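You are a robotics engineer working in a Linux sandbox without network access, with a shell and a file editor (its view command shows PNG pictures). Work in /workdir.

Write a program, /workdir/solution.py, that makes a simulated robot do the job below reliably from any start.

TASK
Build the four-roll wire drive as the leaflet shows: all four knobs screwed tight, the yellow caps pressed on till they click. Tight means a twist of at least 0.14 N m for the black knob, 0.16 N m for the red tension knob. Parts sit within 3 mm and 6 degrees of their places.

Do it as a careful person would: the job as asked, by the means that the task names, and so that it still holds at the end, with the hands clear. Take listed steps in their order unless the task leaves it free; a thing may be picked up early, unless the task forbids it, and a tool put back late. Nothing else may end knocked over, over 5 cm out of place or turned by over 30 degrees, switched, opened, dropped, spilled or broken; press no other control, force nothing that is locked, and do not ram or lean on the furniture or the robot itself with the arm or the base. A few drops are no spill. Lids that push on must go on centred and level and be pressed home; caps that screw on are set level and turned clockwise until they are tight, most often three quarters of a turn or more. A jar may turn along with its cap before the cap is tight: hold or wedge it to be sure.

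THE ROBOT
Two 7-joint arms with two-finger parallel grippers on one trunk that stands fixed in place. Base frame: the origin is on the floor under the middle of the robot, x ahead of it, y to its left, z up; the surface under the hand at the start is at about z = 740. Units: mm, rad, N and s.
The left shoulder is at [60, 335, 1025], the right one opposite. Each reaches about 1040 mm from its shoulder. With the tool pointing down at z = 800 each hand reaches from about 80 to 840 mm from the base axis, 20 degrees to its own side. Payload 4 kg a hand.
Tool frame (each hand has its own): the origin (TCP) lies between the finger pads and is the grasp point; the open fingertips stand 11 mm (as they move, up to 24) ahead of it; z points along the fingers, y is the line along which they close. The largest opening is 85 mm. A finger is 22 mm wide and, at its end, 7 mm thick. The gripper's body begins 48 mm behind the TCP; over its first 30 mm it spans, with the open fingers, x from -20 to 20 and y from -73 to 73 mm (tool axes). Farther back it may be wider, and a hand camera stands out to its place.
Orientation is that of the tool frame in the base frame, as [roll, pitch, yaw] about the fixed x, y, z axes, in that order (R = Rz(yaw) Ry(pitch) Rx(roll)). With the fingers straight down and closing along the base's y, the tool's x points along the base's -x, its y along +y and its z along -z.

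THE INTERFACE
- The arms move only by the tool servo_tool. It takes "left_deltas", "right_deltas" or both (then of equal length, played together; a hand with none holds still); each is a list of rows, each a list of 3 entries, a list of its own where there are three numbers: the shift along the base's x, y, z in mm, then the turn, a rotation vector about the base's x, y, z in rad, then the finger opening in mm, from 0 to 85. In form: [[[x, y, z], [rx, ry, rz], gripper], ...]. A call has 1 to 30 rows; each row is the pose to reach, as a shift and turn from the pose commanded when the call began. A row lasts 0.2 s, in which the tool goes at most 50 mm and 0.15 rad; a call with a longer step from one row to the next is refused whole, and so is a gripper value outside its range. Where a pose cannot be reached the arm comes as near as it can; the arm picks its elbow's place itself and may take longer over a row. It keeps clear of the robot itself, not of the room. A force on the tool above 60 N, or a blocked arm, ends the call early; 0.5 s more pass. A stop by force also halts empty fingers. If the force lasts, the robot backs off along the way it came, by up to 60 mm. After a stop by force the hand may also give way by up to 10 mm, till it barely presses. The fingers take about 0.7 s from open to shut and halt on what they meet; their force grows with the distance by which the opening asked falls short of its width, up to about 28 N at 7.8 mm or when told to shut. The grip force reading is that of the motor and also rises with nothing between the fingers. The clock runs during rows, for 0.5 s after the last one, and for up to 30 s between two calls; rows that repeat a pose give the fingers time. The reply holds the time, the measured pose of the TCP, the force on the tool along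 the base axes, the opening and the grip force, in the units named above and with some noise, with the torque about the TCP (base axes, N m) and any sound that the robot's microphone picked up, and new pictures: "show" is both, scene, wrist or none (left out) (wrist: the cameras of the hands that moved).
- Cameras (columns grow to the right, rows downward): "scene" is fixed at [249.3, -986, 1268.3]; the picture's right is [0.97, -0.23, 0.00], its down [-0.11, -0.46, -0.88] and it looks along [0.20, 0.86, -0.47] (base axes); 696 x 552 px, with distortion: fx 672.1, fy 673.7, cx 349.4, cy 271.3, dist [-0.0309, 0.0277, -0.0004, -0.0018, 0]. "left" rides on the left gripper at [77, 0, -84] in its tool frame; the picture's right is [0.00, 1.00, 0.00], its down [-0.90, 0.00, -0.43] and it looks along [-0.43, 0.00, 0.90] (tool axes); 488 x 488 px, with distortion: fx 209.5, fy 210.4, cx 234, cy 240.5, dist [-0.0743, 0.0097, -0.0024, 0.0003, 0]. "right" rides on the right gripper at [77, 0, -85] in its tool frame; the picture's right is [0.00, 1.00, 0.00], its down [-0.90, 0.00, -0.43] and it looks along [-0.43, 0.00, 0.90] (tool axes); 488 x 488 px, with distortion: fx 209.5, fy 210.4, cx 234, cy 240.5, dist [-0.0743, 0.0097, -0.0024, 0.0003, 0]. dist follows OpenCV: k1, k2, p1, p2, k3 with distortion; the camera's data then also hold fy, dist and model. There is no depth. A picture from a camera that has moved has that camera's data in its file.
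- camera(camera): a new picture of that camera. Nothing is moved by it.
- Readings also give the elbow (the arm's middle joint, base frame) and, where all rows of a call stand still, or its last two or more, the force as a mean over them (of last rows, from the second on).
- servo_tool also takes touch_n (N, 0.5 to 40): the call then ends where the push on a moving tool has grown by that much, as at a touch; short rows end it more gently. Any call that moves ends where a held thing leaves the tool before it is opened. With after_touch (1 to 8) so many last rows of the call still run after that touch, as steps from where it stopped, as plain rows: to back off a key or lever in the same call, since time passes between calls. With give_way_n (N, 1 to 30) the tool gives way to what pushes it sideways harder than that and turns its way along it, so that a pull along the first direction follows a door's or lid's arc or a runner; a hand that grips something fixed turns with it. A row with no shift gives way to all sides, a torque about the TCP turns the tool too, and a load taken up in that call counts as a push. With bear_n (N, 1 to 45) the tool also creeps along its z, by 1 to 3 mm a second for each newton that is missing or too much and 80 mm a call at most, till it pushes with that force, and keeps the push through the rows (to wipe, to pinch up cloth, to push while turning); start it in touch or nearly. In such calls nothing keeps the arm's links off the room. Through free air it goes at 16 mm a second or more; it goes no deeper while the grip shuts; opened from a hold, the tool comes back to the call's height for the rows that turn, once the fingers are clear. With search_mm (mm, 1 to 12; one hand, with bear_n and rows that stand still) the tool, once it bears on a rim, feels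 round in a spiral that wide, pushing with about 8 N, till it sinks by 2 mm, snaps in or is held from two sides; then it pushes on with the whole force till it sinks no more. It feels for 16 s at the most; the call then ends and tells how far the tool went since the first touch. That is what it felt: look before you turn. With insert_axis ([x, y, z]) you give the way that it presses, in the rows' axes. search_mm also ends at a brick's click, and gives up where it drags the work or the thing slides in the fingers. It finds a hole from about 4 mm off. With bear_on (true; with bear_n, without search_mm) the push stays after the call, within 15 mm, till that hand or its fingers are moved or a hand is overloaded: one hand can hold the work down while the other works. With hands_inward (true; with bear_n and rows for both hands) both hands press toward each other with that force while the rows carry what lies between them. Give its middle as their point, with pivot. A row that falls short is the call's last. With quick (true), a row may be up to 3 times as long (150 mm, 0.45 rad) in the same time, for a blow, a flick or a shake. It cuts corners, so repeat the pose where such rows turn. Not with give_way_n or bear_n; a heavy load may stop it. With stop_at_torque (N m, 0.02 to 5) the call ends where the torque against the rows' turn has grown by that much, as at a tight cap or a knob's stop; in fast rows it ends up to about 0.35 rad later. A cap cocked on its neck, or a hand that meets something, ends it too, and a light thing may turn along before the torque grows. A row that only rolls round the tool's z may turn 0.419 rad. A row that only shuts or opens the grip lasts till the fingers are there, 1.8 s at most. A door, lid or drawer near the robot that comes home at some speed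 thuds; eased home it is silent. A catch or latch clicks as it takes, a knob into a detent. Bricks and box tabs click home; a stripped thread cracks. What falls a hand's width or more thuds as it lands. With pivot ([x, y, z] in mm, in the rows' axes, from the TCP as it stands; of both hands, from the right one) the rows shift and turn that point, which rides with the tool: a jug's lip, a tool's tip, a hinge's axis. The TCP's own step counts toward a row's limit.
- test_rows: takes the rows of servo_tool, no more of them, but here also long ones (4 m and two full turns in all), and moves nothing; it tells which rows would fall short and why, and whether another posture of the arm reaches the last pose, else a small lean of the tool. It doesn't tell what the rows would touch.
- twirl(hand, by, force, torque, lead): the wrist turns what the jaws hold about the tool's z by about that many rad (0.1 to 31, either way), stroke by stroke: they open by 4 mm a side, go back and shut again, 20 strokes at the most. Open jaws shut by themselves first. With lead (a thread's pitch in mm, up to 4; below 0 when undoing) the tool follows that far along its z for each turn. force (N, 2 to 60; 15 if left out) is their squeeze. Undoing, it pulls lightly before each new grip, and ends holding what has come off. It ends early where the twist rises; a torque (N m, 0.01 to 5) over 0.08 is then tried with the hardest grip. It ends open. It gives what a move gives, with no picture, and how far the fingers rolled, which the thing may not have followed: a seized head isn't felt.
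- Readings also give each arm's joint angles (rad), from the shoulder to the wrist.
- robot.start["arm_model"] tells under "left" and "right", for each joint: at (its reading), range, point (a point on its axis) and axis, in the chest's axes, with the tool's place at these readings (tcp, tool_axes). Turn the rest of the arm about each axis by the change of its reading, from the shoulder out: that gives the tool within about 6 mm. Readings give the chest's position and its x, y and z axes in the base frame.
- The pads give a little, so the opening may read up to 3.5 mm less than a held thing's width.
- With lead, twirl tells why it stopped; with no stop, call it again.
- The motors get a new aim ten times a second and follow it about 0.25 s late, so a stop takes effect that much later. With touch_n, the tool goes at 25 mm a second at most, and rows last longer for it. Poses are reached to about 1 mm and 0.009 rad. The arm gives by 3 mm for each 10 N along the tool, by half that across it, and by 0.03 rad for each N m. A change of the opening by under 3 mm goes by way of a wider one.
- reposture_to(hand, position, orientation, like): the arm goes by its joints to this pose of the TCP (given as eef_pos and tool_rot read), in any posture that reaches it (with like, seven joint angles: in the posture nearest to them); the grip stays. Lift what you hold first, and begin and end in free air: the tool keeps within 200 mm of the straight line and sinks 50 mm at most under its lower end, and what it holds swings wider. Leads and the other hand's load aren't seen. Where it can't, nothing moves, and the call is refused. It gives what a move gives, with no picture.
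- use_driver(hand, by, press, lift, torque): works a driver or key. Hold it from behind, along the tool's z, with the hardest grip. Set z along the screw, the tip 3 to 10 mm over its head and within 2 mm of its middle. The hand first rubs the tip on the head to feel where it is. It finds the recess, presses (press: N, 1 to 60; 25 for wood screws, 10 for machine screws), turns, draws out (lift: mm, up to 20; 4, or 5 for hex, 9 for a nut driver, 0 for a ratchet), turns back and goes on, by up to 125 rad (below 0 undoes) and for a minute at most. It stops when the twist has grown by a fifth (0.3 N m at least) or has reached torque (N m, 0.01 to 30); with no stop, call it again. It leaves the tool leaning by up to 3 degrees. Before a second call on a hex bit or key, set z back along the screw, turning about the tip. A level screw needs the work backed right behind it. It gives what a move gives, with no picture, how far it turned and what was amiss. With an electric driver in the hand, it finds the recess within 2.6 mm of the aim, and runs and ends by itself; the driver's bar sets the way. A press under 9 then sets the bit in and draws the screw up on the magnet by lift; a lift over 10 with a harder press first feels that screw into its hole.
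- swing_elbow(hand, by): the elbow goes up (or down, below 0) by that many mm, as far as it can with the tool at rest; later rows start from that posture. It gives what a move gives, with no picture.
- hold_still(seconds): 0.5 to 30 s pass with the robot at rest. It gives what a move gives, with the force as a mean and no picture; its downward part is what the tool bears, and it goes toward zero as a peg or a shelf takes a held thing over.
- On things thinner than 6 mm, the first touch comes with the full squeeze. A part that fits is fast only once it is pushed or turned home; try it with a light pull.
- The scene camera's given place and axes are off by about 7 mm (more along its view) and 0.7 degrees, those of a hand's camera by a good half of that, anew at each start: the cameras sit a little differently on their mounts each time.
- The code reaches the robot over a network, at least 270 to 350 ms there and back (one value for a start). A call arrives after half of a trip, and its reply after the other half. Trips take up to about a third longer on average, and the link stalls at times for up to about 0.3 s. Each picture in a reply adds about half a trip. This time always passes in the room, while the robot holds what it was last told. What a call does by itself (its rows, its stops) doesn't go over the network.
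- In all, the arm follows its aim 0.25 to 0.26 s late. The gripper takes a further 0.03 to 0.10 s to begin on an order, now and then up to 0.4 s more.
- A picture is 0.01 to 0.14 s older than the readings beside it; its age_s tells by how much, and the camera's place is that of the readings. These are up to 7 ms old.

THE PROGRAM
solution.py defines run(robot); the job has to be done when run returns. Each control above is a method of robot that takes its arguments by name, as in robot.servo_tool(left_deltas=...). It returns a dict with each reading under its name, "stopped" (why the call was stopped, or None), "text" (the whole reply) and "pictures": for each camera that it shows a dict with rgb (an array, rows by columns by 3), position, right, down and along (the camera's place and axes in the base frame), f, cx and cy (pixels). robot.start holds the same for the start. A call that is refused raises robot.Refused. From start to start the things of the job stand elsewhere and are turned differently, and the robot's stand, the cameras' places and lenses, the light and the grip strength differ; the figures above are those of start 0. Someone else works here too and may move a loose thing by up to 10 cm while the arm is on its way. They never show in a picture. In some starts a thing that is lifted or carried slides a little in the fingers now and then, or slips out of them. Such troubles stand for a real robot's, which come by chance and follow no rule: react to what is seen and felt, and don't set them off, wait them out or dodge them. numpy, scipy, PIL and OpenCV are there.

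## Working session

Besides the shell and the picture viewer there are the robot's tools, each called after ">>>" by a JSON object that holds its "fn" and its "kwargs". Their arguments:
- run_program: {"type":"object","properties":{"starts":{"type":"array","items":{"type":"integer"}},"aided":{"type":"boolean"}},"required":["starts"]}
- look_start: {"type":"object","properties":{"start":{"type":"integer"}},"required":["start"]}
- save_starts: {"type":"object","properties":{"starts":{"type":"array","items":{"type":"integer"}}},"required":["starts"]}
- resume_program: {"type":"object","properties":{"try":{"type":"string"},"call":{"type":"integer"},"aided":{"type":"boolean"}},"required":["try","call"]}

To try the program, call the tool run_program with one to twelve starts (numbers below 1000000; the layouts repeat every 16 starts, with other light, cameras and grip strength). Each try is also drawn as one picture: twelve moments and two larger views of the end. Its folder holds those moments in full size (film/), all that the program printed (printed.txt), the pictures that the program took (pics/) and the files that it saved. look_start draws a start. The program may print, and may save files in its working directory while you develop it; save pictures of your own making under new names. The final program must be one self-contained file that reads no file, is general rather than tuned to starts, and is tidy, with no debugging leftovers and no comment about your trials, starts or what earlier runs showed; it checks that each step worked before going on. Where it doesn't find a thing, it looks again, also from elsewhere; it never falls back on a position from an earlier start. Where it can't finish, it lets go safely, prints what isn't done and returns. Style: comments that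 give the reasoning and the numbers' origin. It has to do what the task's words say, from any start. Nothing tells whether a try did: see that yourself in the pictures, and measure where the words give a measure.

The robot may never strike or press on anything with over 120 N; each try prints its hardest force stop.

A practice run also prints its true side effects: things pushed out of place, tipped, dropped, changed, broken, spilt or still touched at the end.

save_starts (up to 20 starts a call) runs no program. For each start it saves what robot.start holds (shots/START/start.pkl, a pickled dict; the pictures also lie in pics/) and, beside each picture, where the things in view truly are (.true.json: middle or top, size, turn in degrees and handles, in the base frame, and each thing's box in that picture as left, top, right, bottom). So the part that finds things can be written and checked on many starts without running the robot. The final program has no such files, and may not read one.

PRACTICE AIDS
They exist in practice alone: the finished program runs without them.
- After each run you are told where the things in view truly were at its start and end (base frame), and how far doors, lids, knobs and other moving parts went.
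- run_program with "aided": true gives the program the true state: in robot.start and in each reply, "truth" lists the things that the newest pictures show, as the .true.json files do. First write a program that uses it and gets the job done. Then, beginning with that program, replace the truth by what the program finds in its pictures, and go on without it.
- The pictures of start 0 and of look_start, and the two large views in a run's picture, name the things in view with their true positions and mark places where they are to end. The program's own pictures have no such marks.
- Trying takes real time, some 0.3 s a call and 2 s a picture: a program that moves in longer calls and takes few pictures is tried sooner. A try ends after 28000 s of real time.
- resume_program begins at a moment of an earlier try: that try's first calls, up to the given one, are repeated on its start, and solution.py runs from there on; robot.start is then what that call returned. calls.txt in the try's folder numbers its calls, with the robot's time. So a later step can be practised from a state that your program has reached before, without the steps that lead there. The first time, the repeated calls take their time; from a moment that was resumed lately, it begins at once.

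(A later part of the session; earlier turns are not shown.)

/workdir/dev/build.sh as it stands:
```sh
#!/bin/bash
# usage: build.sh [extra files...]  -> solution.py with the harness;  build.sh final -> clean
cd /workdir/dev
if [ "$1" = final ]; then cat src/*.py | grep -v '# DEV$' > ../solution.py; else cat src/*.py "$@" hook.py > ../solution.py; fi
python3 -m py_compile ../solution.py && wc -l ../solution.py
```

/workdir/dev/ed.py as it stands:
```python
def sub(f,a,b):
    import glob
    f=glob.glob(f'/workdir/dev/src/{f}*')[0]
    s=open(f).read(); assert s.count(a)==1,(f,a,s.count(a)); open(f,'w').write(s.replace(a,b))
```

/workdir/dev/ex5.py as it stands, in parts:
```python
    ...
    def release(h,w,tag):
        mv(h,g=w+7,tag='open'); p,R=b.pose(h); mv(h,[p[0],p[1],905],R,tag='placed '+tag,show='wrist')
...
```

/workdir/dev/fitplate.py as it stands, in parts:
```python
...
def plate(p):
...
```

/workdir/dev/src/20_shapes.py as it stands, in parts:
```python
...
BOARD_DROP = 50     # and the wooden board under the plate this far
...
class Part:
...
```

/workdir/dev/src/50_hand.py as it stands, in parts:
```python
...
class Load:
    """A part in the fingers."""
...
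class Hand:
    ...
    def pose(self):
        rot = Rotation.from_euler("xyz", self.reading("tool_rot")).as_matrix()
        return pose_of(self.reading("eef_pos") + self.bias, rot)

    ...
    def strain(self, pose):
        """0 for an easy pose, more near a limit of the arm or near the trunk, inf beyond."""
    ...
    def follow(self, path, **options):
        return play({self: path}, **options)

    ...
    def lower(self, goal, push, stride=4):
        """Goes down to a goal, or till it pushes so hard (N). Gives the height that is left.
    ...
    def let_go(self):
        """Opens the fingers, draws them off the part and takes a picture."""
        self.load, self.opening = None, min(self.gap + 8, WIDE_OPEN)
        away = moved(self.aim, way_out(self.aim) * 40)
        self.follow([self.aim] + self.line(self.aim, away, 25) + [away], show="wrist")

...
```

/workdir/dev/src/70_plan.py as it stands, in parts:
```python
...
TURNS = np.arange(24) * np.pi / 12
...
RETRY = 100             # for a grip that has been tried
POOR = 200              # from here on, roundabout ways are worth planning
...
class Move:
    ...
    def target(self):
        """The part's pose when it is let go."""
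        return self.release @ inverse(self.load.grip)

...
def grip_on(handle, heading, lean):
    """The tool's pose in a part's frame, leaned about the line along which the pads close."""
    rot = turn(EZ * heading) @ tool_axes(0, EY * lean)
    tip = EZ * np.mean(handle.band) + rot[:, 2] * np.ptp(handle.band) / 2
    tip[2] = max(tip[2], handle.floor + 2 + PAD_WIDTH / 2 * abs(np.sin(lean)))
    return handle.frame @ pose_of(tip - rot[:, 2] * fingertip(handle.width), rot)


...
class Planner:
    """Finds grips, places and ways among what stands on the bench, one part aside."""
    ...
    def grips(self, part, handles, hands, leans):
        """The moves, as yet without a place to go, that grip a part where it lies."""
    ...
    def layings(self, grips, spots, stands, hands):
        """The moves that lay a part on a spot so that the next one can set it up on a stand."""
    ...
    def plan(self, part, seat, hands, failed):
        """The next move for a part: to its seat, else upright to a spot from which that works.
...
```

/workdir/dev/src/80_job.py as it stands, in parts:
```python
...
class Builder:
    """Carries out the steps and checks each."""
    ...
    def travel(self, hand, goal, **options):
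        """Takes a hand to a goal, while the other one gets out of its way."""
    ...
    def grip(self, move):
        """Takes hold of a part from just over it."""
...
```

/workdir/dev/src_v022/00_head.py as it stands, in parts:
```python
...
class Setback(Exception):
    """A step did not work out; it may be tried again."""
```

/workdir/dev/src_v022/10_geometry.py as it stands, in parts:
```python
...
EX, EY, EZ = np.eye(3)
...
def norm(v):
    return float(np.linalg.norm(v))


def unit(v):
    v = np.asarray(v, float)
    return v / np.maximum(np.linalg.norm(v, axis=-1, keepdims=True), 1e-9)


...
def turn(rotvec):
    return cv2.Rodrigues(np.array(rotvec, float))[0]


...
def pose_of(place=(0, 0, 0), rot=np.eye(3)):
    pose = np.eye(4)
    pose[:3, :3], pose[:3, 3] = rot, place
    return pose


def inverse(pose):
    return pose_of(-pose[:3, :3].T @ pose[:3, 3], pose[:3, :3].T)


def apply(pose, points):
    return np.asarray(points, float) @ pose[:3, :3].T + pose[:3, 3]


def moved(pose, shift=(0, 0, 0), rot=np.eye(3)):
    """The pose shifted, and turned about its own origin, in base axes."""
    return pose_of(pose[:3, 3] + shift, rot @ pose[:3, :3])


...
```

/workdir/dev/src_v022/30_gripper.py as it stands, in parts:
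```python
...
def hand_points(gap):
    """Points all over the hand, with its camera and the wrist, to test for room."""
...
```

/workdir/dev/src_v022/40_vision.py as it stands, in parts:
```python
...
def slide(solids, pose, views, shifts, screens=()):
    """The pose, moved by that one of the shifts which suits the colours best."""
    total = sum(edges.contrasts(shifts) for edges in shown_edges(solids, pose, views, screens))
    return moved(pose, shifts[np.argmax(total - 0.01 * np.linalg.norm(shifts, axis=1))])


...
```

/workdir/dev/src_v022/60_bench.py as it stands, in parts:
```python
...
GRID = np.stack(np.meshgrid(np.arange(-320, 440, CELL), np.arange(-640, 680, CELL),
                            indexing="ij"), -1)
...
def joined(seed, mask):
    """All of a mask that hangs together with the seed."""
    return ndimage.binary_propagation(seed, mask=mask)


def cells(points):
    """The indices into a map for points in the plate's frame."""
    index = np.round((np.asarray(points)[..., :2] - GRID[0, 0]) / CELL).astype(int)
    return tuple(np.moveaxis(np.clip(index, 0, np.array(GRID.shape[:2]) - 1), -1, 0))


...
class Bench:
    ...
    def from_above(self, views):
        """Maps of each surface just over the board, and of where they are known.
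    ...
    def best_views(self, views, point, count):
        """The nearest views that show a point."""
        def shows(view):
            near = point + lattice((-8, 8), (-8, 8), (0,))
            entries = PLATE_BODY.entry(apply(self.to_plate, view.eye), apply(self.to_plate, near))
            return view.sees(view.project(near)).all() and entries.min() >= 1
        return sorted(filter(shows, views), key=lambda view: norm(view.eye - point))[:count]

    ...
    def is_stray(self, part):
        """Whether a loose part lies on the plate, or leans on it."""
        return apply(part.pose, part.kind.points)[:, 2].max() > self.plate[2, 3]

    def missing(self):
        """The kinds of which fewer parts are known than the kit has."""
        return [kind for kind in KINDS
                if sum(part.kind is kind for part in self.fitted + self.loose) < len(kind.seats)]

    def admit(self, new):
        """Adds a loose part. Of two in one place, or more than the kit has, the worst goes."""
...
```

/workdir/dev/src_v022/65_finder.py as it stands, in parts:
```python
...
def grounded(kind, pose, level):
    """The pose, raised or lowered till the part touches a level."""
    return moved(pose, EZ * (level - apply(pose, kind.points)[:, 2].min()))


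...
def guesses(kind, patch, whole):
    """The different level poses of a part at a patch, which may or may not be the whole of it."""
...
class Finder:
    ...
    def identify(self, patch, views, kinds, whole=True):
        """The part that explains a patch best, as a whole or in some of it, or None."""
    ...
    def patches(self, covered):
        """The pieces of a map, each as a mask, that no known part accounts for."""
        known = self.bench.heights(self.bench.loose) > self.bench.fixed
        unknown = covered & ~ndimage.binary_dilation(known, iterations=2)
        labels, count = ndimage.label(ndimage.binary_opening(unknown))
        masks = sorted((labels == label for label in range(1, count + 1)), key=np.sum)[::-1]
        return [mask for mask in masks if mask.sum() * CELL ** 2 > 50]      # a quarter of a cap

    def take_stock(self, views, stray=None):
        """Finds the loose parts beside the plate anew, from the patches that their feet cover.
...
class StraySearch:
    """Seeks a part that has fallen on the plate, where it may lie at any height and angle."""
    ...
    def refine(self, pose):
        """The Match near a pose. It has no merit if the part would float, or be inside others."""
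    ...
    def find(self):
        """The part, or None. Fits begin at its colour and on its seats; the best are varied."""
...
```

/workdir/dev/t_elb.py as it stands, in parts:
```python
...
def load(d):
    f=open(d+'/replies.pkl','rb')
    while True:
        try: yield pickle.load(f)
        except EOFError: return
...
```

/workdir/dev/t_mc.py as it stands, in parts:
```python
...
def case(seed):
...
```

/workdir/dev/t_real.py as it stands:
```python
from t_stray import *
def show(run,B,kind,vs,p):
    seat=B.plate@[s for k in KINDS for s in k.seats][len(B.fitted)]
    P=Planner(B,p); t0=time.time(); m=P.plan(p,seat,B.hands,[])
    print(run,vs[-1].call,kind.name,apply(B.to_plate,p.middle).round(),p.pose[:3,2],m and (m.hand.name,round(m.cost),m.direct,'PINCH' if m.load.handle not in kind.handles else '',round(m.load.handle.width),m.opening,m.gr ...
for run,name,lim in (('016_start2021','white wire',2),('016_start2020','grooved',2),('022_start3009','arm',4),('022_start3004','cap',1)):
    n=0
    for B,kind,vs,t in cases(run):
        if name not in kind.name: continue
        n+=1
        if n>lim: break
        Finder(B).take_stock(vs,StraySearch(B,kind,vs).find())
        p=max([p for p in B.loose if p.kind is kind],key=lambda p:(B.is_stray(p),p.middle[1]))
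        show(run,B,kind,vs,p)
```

```bash
cd /workdir/dev; cat /tmp/a.txt; cat > t_mc1.py <<'E'
from t_mc import *
B,part,seat,ri=case(int(sys.argv[1]))
for _ in range(2):
    P=Planner(B,part); t0=time.time(); m=P.plan(part,seat,hands,[])
    print('at',part.middle,part.pose[:3,2],'->',m.hand.name,round(m.cost),'grasp z',m.grasp[:3,2],'rel z',m.release[:3,2],m.target[:3,3],m.target[:3,2],time.time()-t0)
    g=P.grips(part,part.kind.handles,hands,TURNS)
    st=[x for x in g if abs(x.load.grip[2,2])<0.9]
    print('  slanted',[(x.hand.name[0],round(x.cost),float(x.load.grip[2,2].round(2)),float(x.load.grip[2,0].round(2))) for x in st][:60])
    spots=P.spots(part.kind,(part.middle+seat[:3,3])/2); print('  spots',len(spots))
    print([round(x.cost) for x in itertools.islice(P.layings(g,spots,spots[::8],hands),16)])
    part.pose=grounded(part.kind,m.target,B.plate[2,3]-50)
E
python3 t_mc1.py 278
```

```text
at [544.18 169.9  757.65] [ 0. -0. -1.] -> left 253 grasp z [ 0.  0. -1.] rel z [ 0.  0. -1.] [504.72 159.85 765.45] [ 0. -0. -1.] 6.319952487945557
  slanted [('r', 84, 0.5, -0.87), ('r', 84, 0.5, -0.87), ('l', 84, 0.71, 0.71), ('l', 85, 0.87, 0.5), ('l', 85, 0.71, 0.71), ('l', 85, 0.87, 0.5), ('l', 85, 0.87, 0.5), ('l', 85, 0.87, -0.5), ('l', 85, 0.87, 0.5), ('r', 86, 0.5, -0.87), ('l', 86, 0.87, 0.5), ('l', 86, 0.87, -0.5), ('l', 86, 0.87, 0.5), ('l', 86, 0.87, -0.5), ('l', 88, 0.87, 0.5), ('l', 88, 0.87, 0.5), ('l', 88, 0.87, -0.5), ('l', 89, 0.87, -0.5), ('l', 90, 0.87, -0.5), ('l', 90, 0.87, 0.5), ('l', 91, 0.71, 0.71), ('r', 91, 0.71, -0.71), ('r', 91, 0.71, -0.71), ('l', 91, 0.5, -0.87), ('r', 91, 0.71, -0.71), ('l', 91, 0.87, -0.5), ('r', 91, 0.87, -0.5), ('r', 91, 0.87, 0.5), ('r', 91, 0.87, -0.5), ('r', 91, 0.87, 0.5), ('r', 91, 0.87, 0.5), ('r', 91, 0.87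, -0.5), ('r', 92, 0.87, -0.5), ('r', 92, 0.87, -0.5), ('r', 92, 0.87, -0.5), ('r', 93, 0.87, -0.5), ('r', 93, 0.71, -0.71), ('r', 93, 0.71, -0.71), ('l', 93, 0.5, -0.87), ('r', 94, 0.87, -0.5), ('r', 95, 0.71, -0.71), ('r', 95, 0.87, 0.5), ('l', 96, 0.71, -0.71), ('l', 96, 0.71, -0.71), ('l', 96, 0.87, -0.5), ('l', 96, 0.5, -0.87), ('r', 97, 0.87, 0.5), ('l', 98, 0.71, -0.71), ('l', 98, 0.71, -0.71), ('l', 98, 0.87, -0.5), ('l', 99, 0.87, -0.5), ('r', 99, 0.87, 0.5), ('l', 102, 0.71, -0.71), ('l', 102, 0.87, 0.5), ('l', 103, 0.71, -0.71), ('r', 107, 0.87, -0.5), ('r', 108, 0.5, -0.87), ('l', 109, 0.87, -0.5), ('l', 109, 0.5, -0.87), ('l', 110, 0.87, -0.5)]
  spots 192
[311, 309, 324, 326, 327, 323, 318, 331, 332, 316, 316, 324, 322, 324, 367, 353]
at [504.72 159.85 757.65] [ 0. -0. -1.] -> left 251 grasp z [ 0.  0. -1.] rel z [ 0.  0. -1.] [504.72 159.85 765.45] [ 0. -0. -1.] 5.198880434036255
  slanted [('r', 84, 0.5, -0.87), ('l', 84, 0.71, 0.71), ('l', 84, 0.71, 0.71), ('l', 85, 0.87, 0.5), ('l', 85, 0.87, 0.5), ('l', 85, 0.87, 0.5), ('l', 85, 0.87, 0.5), ('l', 85, 0.87, 0.5), ('l', 85, 0.87, 0.5), ('l', 85, 0.87, 0.5), ('l', 86, 0.87, 0.5), ('l', 86, 0.87, -0.5), ('l', 88, 0.87, 0.5), ('l', 88, 0.87, -0.5), ('l', 90, 0.87, -0.5), ('l', 90, 0.87, 0.5), ('r', 90, 0.71, -0.71), ('r', 90, 0.71, -0.71), ('r', 91, 0.87, -0.5), ('r', 91, 0.87, -0.5), ('l', 92, 0.87, -0.5), ('r', 93, 0.5, -0.87), ('r', 95, 0.87, 0.5), ('r', 96, 0.87, -0.5), ('l', 97, 0.5, -0.87), ('r', 97, 0.87, 0.5), ('l', 98, 0.5, -0.87), ('r', 99, 0.87, 0.5), ('r', 99, 0.87, -0.5), ('r', 99, 0.87, -0.5), ('l', 100, 0.5, -0.87), ('l', 100, 0.87, -0.5), ('l', 101, 0.87, -0.5), ('l', 102, 0.71, -0.71), ('l', 103, 0.71, -0.71), ('l', 105, 0.71, -0.71), ('r', 106, 0.87, 0.5), ('l', 107, 0.71, -0.71), ('r', 107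, 0.71, -0.71), ('r', 108, 0.87, 0.5), ('l', 110, 0.87, -0.5), ('l', 110, 0.87, 0.5), ('l', 111, 0.87, -0.5), ('r', 113, 0.87, -0.5), ('l', 113, 0.87, 0.5), ('l', 113, 0.87, -0.5), ('l', 113, 0.71, -0.71), ('r', 115, 0.71, -0.71), ('r', 116, 0.87, -0.5), ('r', 116, 0.87, 0.5), ('l', 127, 0.87, -0.5), ('l', 129, 0.5, -0.87), ('r', 131, 0.87, -0.5), ('r', 148, 0.5, -0.87)]
  spots 192
[309, 315, 324, 333, 329, 329, 329, 316, 337, 339, 338, 330, 330, 322, 323, 323]
```

```bash
cd /workdir/dev; cat > e5.py <<'E'
from ed import sub
sub('70','''cost=found.cost + POOR)''','''cost=found.cost + HOPELESS)''')
sub('70','''min(options).cost > POOR + RETRY:''','''min(options).cost > HOPELESS:''')
sub('70','''POOR = 200              # from here on, roundabout ways are worth planning
''','''POOR = 200              # from here on, roundabout ways are worth planning,
HOPELESS = 400          # and from here on, moves that only get the part away from where it lies
''')
E
python3 e5.py; (timeout 560 python3 t_mc.py 0 150 > /tmp/a.txt 2>&1 &) ; time timeout 560 python3 t_mc.py 150 400 > /tmp/b.txt 2>&1; sleep 1; cat /tmp/a.txt /tmp/b.txt
```

```text
Counter({3: 53, 1: 49, 2: 44, 4: 4})
Counter({3: 94, 2: 86, 1: 66, 4: 4})
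real	2m52.344s
user	2m49.830s
sys	0m0.754s
```

```bash
cd /workdir/dev; cat > e6.py <<'E'
from ed import sub
sub('20','''    merit: float = 0                            # and how well
''','''    merit: float = 0                            # and how well
    stray: bool = False     # it has fallen on or against something, at any height and angle
''')
sub('60','''    def is_stray(self, part):
        """Whether a loose part lies on the plate, or leans on it."""
        return apply(part.pose, part.kind.points)[:, 2].max() > self.plate[2, 3]

''','')
sub('60','''        """Adds a loose part. Of two in one place, or more than the kit has, the worst goes."""
        parts, self.loose = self.loose + [new], []
''','''        """Adds a part, if any. Of two in one place, or more than the kit has, the worst goes."""
        parts, self.loose = filter(None, self.loose + [new]), []
''')
sub('65','''    def take_stock(self, views, stray=None):
        """Finds the loose parts beside the plate anew, from the patches that their feet cover.

        At first each patch is taken for one whole part. But parts may touch, and
        glare may hide some of one, so what is still missing is sought in the rest.
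        """
        bench = self.bench
        bench.loose = [stray] if stray else []
        looks, seen = bench.from_above(views)
        covered = ndimage.binary_fill_holes((looks["bench"] < 0.35) & seen & bench.open)
        for whole in (True, False, True):
            wanted = bench.missing()
            for mask in self.patches(covered & bench.open):
                colours = {colour for colour in looks if looks[colour][mask].mean() > 0.25}
                kinds = [kind for kind in wanted
                         if any(solid.colour in colours - {"hole", "pin"} for solid in kind.solids)]
                middle = apply(bench.plate, (*GRID[mask].mean(0), 10 - BOARD_DROP))
                part = self.identify(GRID[mask], bench.best_views(views, middle, 4), kinds, whole)
                if part:
                    bench.admit(part)
''','''    def take_stock(self, views, dropped=None):
        """Finds the loose parts anew, from the patches that their feet cover.

        At first each patch is taken for one whole part. But parts may touch, and
        glare may hide some of one, so what is still missing is sought in the rest.
        A part of the dropped kind may also lie on the plate, or lean on something.
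        """
        def leads(wanted):
            for mask in self.patches(covered & bench.open):
                colours = {colour for colour in looks if looks[colour][mask].mean() > 0.25}
                kinds = [kind for kind in wanted
                         if any(solid.colour in colours - {"hole", "pin"} for solid in kind.solids)]
                middle = apply(bench.plate, (*GRID[mask].mean(0), 10 - BOARD_DROP))
                yield GRID[mask], bench.best_views(views, middle, 4), kinds

        bench = self.bench
        bench.loose = []
        looks, seen = bench.from_above(views)
        covered = ndimage.binary_fill_holes((looks["bench"] < 0.35) & seen & bench.open)
        if dropped:
            bench.admit(StraySearch(bench, dropped, views).on_plate())
        for whole in (True, False, True):
            for patch, near, kinds in leads(bench.missing()):
                bench.admit(self.identify(patch, near, kinds, whole))
        for patch, near, kinds in leads(bench.missing()):
            if dropped in kinds:
                bench.admit(StraySearch(bench, dropped, near).find(patch, 18 - BOARD_DROP))
''')
sub('65','''        if self.bench.is_stray(part):''','''        if part.stray:''')
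sub('65','''    """Seeks a part that has fallen on the plate, where it may lie at any height and angle."""''','''    """Seeks a part that has fallen, and may lie at any height and angle."""''')
sub('65','''    def cloud(self):
        """The points over the plate where most views show its colour without a reason."""
''','''    def on_plate(self):
        """The part, or None, where most views show its colour over the plate without a reason."""
''')
sub('65','''        return space[joined(votes >= max(votes.max(), 0.15), votes > 0.6 * votes.max())]
''','''        cloud = space[joined(votes == votes.max(), votes > 0.6 * votes.max())]
        if votes.max() < 0.15:
            return None
        return self.find(cloud[:, :2], cloud[:, 2].mean(), self.kind.seats)
''')
sub('65','''    def find(self):
        """The part, or None. Fits begin at its colour and on its seats; the best are varied."""
        kind, plate, cloud = self.kind, self.bench.plate, self.cloud()
        if not len(cloud):
            return None
''','''    def find(self, patch, height, seats=()):
        """The part, or None. Fits begin at a patch and on these seats; the best are varied."""
        kind, plate = self.kind, self.bench.plate
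''')
sub('65','''        starts = [slide(kind.solids, plate @ moved(pose, EZ * cloud[:, 2].mean()),
                        self.views + self.blind, shifts, self.works)
                  for pose in guesses(kind, cloud[:, :2], whole=False)]
        rivals = [self.refine(pose) for pose in starts + [plate @ seat for seat in kind.seats]]
''','''        starts = [slide(kind.solids, plate @ moved(pose, EZ * height), self.views + self.blind,
                        shifts, self.works) for pose in guesses(kind, patch, whole=False)]
        rivals = [self.refine(pose) for pose in starts + [plate @ seat for seat in seats]]
''')
sub('65','''Part(kind, best.pose, self.views, best.merit) if sure''','''Part(kind, best.pose, self.views, best.merit, stray=True) if sure''')
sub('80','''self.finder.take_stock(views, StraySearch(self.bench, kind, views).find())''','''self.finder.take_stock(views, dropped=kind)''')
sub('80','''if self.bench.is_stray(p)]''','''if p.stray]''')
sub('80','''(self.bench.is_stray(part), part.middle[1])''','''(part.stray, part.middle[1])''')
sub('80','''        The twist is read at rest. It grows by about 0.02 N m a step, and one
        reading is good to 0.025 N m, so several are averaged. With a weak grip
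        the pads begin to slip at about 0.21 N m.
        """
        hand.opening, twists = 0, []
        hand.follow([hand.aim])
        for step in range(16):
            hand.follow([moved(hand.aim, rot=turn(-EZ * 0.05))])
''','''        The twist grows by 0.4 N m a rad, and steeply from 0.24 N m on. It is read
        at rest; one reading is good to 0.025 N m, so several are averaged. With
        a weak grip the pads begin to slip at about 0.21 N m.
        """
        hand.opening, twists = 0, []
        hand.follow([hand.aim])
        for step in range(20):
            angle = 0.05 if max(twists, default=0) < 0.2 else 0.03
            hand.follow([moved(hand.aim, rot=turn(-EZ * angle))])
''')
sub('80','''if step == 15 or step''','''if step == 19 or step''')
E
python3 e6.py; sed -i 's/StraySearch(B,kind,vs).find()/StraySearch(B,kind,vs).on_plate()/' t_stray.py; sed -i 's/take_stock(vs,StraySearch(B,kind,vs).find())/take_stock(vs,kind)/' t_real.py; grep -n "seats" src/65_finder.py src/20_shapes.py | head; cat ex9.py; grep -h "^twists" ../runs/0{10,14,15,16,22}*/log.txt | python3 -c "
import sys,numpy as np
m=[max(map(float,l.split('[')[1].strip().strip(']').split())) for l in sys.stdin]; m=np.sort([x for x in m if x>.1]); print(len(m),m[:8],m[-12:])"
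```

```text
src/65_finder.py:186:        return self.find(cloud[:, :2], cloud[:, 2].mean(), self.kind.seats)
src/65_finder.py:204:    def find(self, patch, height, seats=()):
src/65_finder.py:205:        """The part, or None. Fits begin at a patch and on these seats; the best are varied."""
src/65_finder.py:210:        rivals = [self.refine(pose) for pose in starts + [plate @ seat for seat in seats]]
src/20_shapes.py:43:def seats(places, z, yaw=0.0):
src/20_shapes.py:67:    seats: list         # where parts of this kind end, in the plate's frame
src/20_shapes.py:97:         seats(SHAFTS, 0), 33.6, ACROSS, two_sided=True),
src/20_shapes.py:99:         seats([PINION_PIN], 0), 16.7, ACROSS, drop=5, two_sided=True),
src/20_shapes.py:102:         seats(END_SOCKETS, 0, QUARTER), 6.6, ACROSS + ALONG, period=np.pi, two_sided=True),
src/20_shapes.py:105:         seats([MID_SOCKET], 0, QUARTER), 6.6, ACROSS + ALONG, period=np.pi, two_sided=True),

# dev harness: lets parts go over the plate, to exercise the recovery
LIMIT = 2200
_carry = Builder.carry
def _dropping(self, hand, target, height, exact=False):
    load = hand.load
    if not hasattr(self, 'rng'):
        self.rng = np.random.default_rng(int(self.hands[0].robot.start['pictures']['left']['rgb'].sum()))
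        pick = self.rng.choice(18, 7, replace=False).tolist()
        self.todo, self.back = set(pick[1:]), {pick[0]}; log('DROPS', sorted(self.todo), self.back)
    n = len(self.bench.fitted)
    if exact and n in self.back:
        self.back.clear(); _carry(self, hand, target, height, exact); raise Setback('harness put back')
    if exact and n in self.todo:
        self.todo.remove(n)
        goal = moved(target @ load.grip, EZ * height)
        path = Planner(self.bench).route(hand, goal)
        local = np.array([apply(self.bench.to_plate @ p @ inverse(load.grip), load.part.kind.middle) for p in path])
        over = np.flatnonzero((np.abs(local[:, 0]) < 60) & (np.abs(local[:, 1]) < 120))
        step = np.r_[np.linalg.norm(np.diff(local, axis=0), axis=1), 0][over] + 6
        i = self.rng.choice(over, p=step / step.sum())
        path = (path + [goal] * 6)[:i + 5]
        if len(path) > 25:
            hand.follow(path[:-25]); path = path[-25:]
        rows = hand.rows(path)
        for r in rows[f'{hand.name}_deltas'][-4:]: r[2] = min(85.0, hand.gap + 6)
        hand.opening = r[2]
        hand.take(hand.robot.servo_tool(**rows), path[-1])
        hand.opening = 0; hand.follow([hand.aim] * 4, show='wrist')
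        log('DROP', local[i].round(), [(apply(self.bench.to_plate, t['centre']).round().tolist(), t.get('tilt')) for t in hand.reply.get('truth', []) if t['name'] == load.part.kind.name])
        raise Setback('harness drop')
    return _carry(self, hand, target, height, exact)
Builder.carry = _dropping
MAX_TRIES = 7
132 [0.24 0.24 0.24 0.24 0.24 0.24 0.25 0.25] [0.41 0.42 0.42 0.43 0.47 0.47 0.48 0.5  0.5  0.54 0.59 0.68]
```

```bash
cd /workdir/dev; python3 - <<'E'
from ed import sub
sub('65','''    def find(self, patch, height, seats=()):
        """The part, or None. Fits begin at a patch and on these seats; the best are varied."""''','''    def find(self, patch, height, likely=()):
        """The part, or None. Fits begin at a patch and at likely poses; the best are varied."""''')
sub('65','''[plate @ seat for seat in seats]]''','''[plate @ pose for pose in likely]]''')
E
cat > ex12.py <<'E'

# dev harness: leaves parts in awkward places, to exercise the recovery
LIMIT = 1700
_carry = Builder.carry
def _awkward_pose(self, hand, rng):
    B, load = self.bench, hand.load; kind = load.part.kind; P = Planner(B); H = P.heights
    disc = kind.two_sided and not kind.period
    mode = rng.choice(['lean', 'lean', 'onto'] if disc else ['lean', 'flat'] if kind.period > 4 else ['topple', 'topple', 'flat', 'channel'])
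    for attempt in range(6000):
        if attempt == 3000: mode = 'flat'
        theta = {'lean': rng.uniform(.8, 1.05) if disc else rng.uniform(.3, .55), 'topple': 1.05, 'channel': 1.05}.get(mode, 0)
        rot = turn(EZ * rng.uniform(0, 6.3)) @ turn(load.grip[:3, 1] * theta * rng.choice((-1, 1)))
        if mode == 'onto':
            o = B.loose[rng.integers(len(B.loose))]
            if o.middle[2] > 763: continue
            p = pose_of(apply(B.to_plate, o.middle) + unit(np.r_[rng.normal(size=2), 0]) * (o.kind.handles[0].width / 2 + 8), rot)
            p = grounded(kind, p, H[cells(apply(p, kind.points))].max() + 2)
        else:
            way = -EX if mode == 'channel' else (EX, -EX, EY, -EY)[rng.integers(4)]
            at = rng.uniform((-50, -110, 0), (50, 110, 0)); at = at - way * (at @ way) - way * (190 if mode == 'channel' else 130 if way[0] else 195)
            p = grounded(kind, pose_of(at - rot @ kind.middle, rot), -60 if mode == 'channel' else -50)
            def hits(p):
                q = apply(p, kind.points); return (q[:, 2] - H[cells(q)]).min() < -0.5
            if hits(p): continue
            while not hits(moved(p, way)): p = moved(p, way)
            if mode == 'lean' and -way @ rot[:, 2] < 0.97 * np.sin(theta): continue
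            if mode != 'channel' and np.abs(apply(p, kind.points) @ way).min() > (65 if way[0] else 130): continue
            if mode == 'flat' and kind.period > 4 and abs(way @ rot[:, 0]) > .1: continue
        release = B.plate @ p @ load.grip
        lift = max(0, P.lift(release, hand_points(round(hand.gap + 8)), 4) + 1)
        release = moved(release, EZ * lift)
        if lift < (3 if mode == 'lean' else 40) and hand.strain(release) < 1 and hand.strain(moved(release, EZ * 60)) < 1:
            return mode, release, lift
def _dropping(self, hand, target, height, exact=False):
    load = hand.load
    if not hasattr(self, 'rng'):
        self.rng = np.random.default_rng(int(self.hands[0].robot.start['pictures']['left']['rgb'].sum()))
        self.todo = set(self.rng.choice(18, 6, replace=False).tolist()); log('DROPS', sorted(self.todo))
    n = len(self.bench.fitted)
    if n > max(self.todo, default=-1) and n > getattr(self, 'last', -1): raise TimeoutError('all recovered')
    if exact and n in self.todo:
        self.todo.remove(n); self.last = n
        found = _awkward_pose(self, hand, self.rng)
        if found:
            mode, release, lift = found
            self.travel(hand, moved(release, EZ * 20)); hand.lower(release, 5); hand.let_go()
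            log('DROP', mode, round(lift), [(apply(self.bench.to_plate, t['centre']).round().tolist(), t.get('tilt')) for t in hand.reply.get('truth', []) if t['name'] == load.part.kind.name and norm(t['centre'] - release[:3, 3]) < 150])
            raise Setback('harness drop')
    return _carry(self, hand, target, height, exact)
Builder.carry = _dropping
Builder.screw = lambda *a: None
_press = Builder.press_home
Builder.press_home = lambda self, hand, part: part.kind.twist or _press(self, hand, part)
MAX_TRIES = 8
E
./build.sh ex12.py; cat > t_awk.py <<'E'
from t_mc import *
log=print
exec(open('ex12.py').read())
for seed in range(24):
    B,part,seat,ri=case(seed); B.loose.remove(part); k=part.kind; h=hands[seed%2]
    h.load=Load(part,k.handles[0],grip_on(k.handles[0],0,0)); h.reply=dict(h.reply,**{h.name+'_finger_gap':k.handles[0].width})
    t0=time.time(); f=_awkward_pose(types.SimpleNamespace(bench=B),h,np.random.default_rng(seed))
    print(k.name,f and (f[0],round(f[2]),apply(B.to_plate@f[1]@inverse(h.load.grip),k.middle).round()),round(time.time()-t0))
E
python3 t_awk.py; cat st.sh
```

```text
2056 ../solution.py
black pressure roll (np.str_('onto'), 0, array([ 98., 202., -18.])) 0
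grooved drive roll (np.str_('lean'), 0, array([  45., -143.,  -30.])) 0
brass wire guide (np.str_('channel'), 18, array([142., -67., -26.])) 0
white gear (np.str_('onto'), 0, array([-189.,  291.,  -18.])) 0
red tension knob (np.str_('flat'), 32, array([ 11., 137.,   5.])) 0
black knob (np.str_('flat'), 18, array([  50., -140.,  -20.])) 1
grooved drive roll (np.str_('lean'), 0, array([-80.,  -2., -31.])) 4
black pressure roll (np.str_('onto'), 0, array([-231.,  274.,  -23.])) 0
white wire guide (np.str_('flat'), 30, array([ -26., -138.,   -2.])) 0
black knob (np.str_('topple'), 0, array([  -5., -140.,  -37.])) 0
red tension knob (np.str_('channel'), 0, array([145., -11., -42.])) 0
brass pinion (np.str_('lean'), 0, array([  26., -143.,  -30.])) 0
brass wire guide (np.str_('flat'), 33, array([-70., -59.,   1.])) 0
black knob (np.str_('channel'), 8, array([148., -97., -39.])) 0
black knob (np.str_('topple'), 0, array([ 21., 140., -37.])) 0
yellow axle cap None 7
black pressure roll (np.str_('lean'), 3, array([ 43., 144., -29.])) 2
black knob (np.str_('flat'), 1, array([ -48., -140.,  -37.])) 0
pressure arm None 5
pressure arm None 4
white wire guide (np.str_('channel'), 0, array([143., -38., -41.])) 0
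black knob (np.str_('topple'), 0, array([  50., -140.,  -37.])) 0
pressure arm None 7
yellow axle cap (np.str_('topple'), 38, array([-26., 136.,  -1.])) 4
#!/bin/bash
cd /workdir/dev; export OMP_NUM_THREADS=1 OPENBLAS_NUM_THREADS=1; rm -f ../pics/a.png ../pics/b.png
OUT=../pics/a.png python3 t_stray.py $1 > o1.txt 2>&1 &
OUT=../pics/b.png python3 t_stray.py $2 > o2.txt 2>&1; wait
cat o1.txt o2.txt | sed 's/array//g; s/  */ /g; s/\[ /[/g; s/[(),]//g'
```

```bash
cd /workdir; ls dev dev/src runs; wc -l dev/src/*.py
```

```text
dev:
SOL
before.txt
benches.pkl
build.sh
cache.py
col.py
cols.pkl
det.sh
drops.pkl
e1.py
e2.py
e3.py
e4.py
e5.py
e6.py
ed.py
ex1.py
ex10.py
ex11.py
ex12.py
ex2.py
ex3.py
ex4.py
ex5.py
ex6.py
ex7.py
ex8.py
ex9.py
fit2.py
fit3.py
fitplate.py
head.py
hook.py
lg.sh
lib0.py
mkbench.py
mkdrops.py
mkres.py
mont.py
mos.pkl
o1.txt
o2.txt
off.py
parts.pkl
parts0.pkl
parts6.pkl
paths.pkl
plate0.pkl
plate1.pkl
sm.py
src
src_v010
src_v014
src_v016
src_v022
st.sh
t_a.py
t_awk.py
t_cal.py
t_cap.py
t_col.py
t_col2.py
t_col3.py
t_col4.py
t_det.py
t_drop.py
t_elb.py
t_elb2.py
t_fin.py
t_h.py
t_h2.py
t_ik.py
t_ik2.py
t_ik3.py
t_leaf.py
t_m.py
t_mc.py
t_mc1.py
t_mc2.py
t_mos.py
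t_pl.py
t_plan.py
t_px.py
t_r.py
t_real.py
t_rev.py
t_rise.py
t_sat.py
t_sh.py
t_slip.py
t_start.py
t_stray.py
t_v.py
t_x.py

dev/src:
00_head.py
10_geometry.py
20_shapes.py
30_gripper.py
40_vision.py
50_hand.py
60_bench.py
65_finder.py
70_plan.py
80_job.py

runs:
002_start0
003_start0
004_start10
004_start13
004_start15
004_start4
005_start0
005_start16
006_start0
006_start32
007_start0
007_start1
007_start10
007_start11
007_start2
007_start3
007_start4
007_start5
007_start6
007_start7
007_start8
007_start9
008_start13
008_start15
008_start4
008_start9
009_start12
009_start13
009_start15
009_start4
010_start17
010_start18
010_start19
010_start21
010_start22
010_start29
010_start30
010_start48
013_start1000
013_start1010
013_start1014
013_start1015
013_start1022
013_start1023
013_start1028
013_start1058
014_start1000
014_start1001
014_start1002
014_start1003
014_start1004
014_start1015
014_start1022
014_start1023
014_start1028
014_start1058
014_start13
014_start18
015_start2001
015_start2002
015_start2006
015_start2007
015_start2008
015_start2009
015_start2010
015_start2012
016_start2016
016_start2019
016_start2020
016_start2021
016_start2023
016_start2027
016_start2029
016_start2031
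017_start2019
018_start2019
019_start2019
020_start2021
021_start2020
022_start3000
022_start3001
022_start3002
022_start3003
022_start3004
022_start3005
022_start3006
022_start3007
022_start3008
022_start3009
022_start3010
022_start3011
   22 dev/src/00_head.py
  152 dev/src/10_geometry.py
  160 dev/src/20_shapes.py
   35 dev/src/30_gripper.py
  281 dev/src/40_vision.py
  236 dev/src/50_hand.py
  212 dev/src/60_bench.py
  219 dev/src/65_finder.py
  257 dev/src/70_plan.py
  378 dev/src/80_job.py
 1952 total
```

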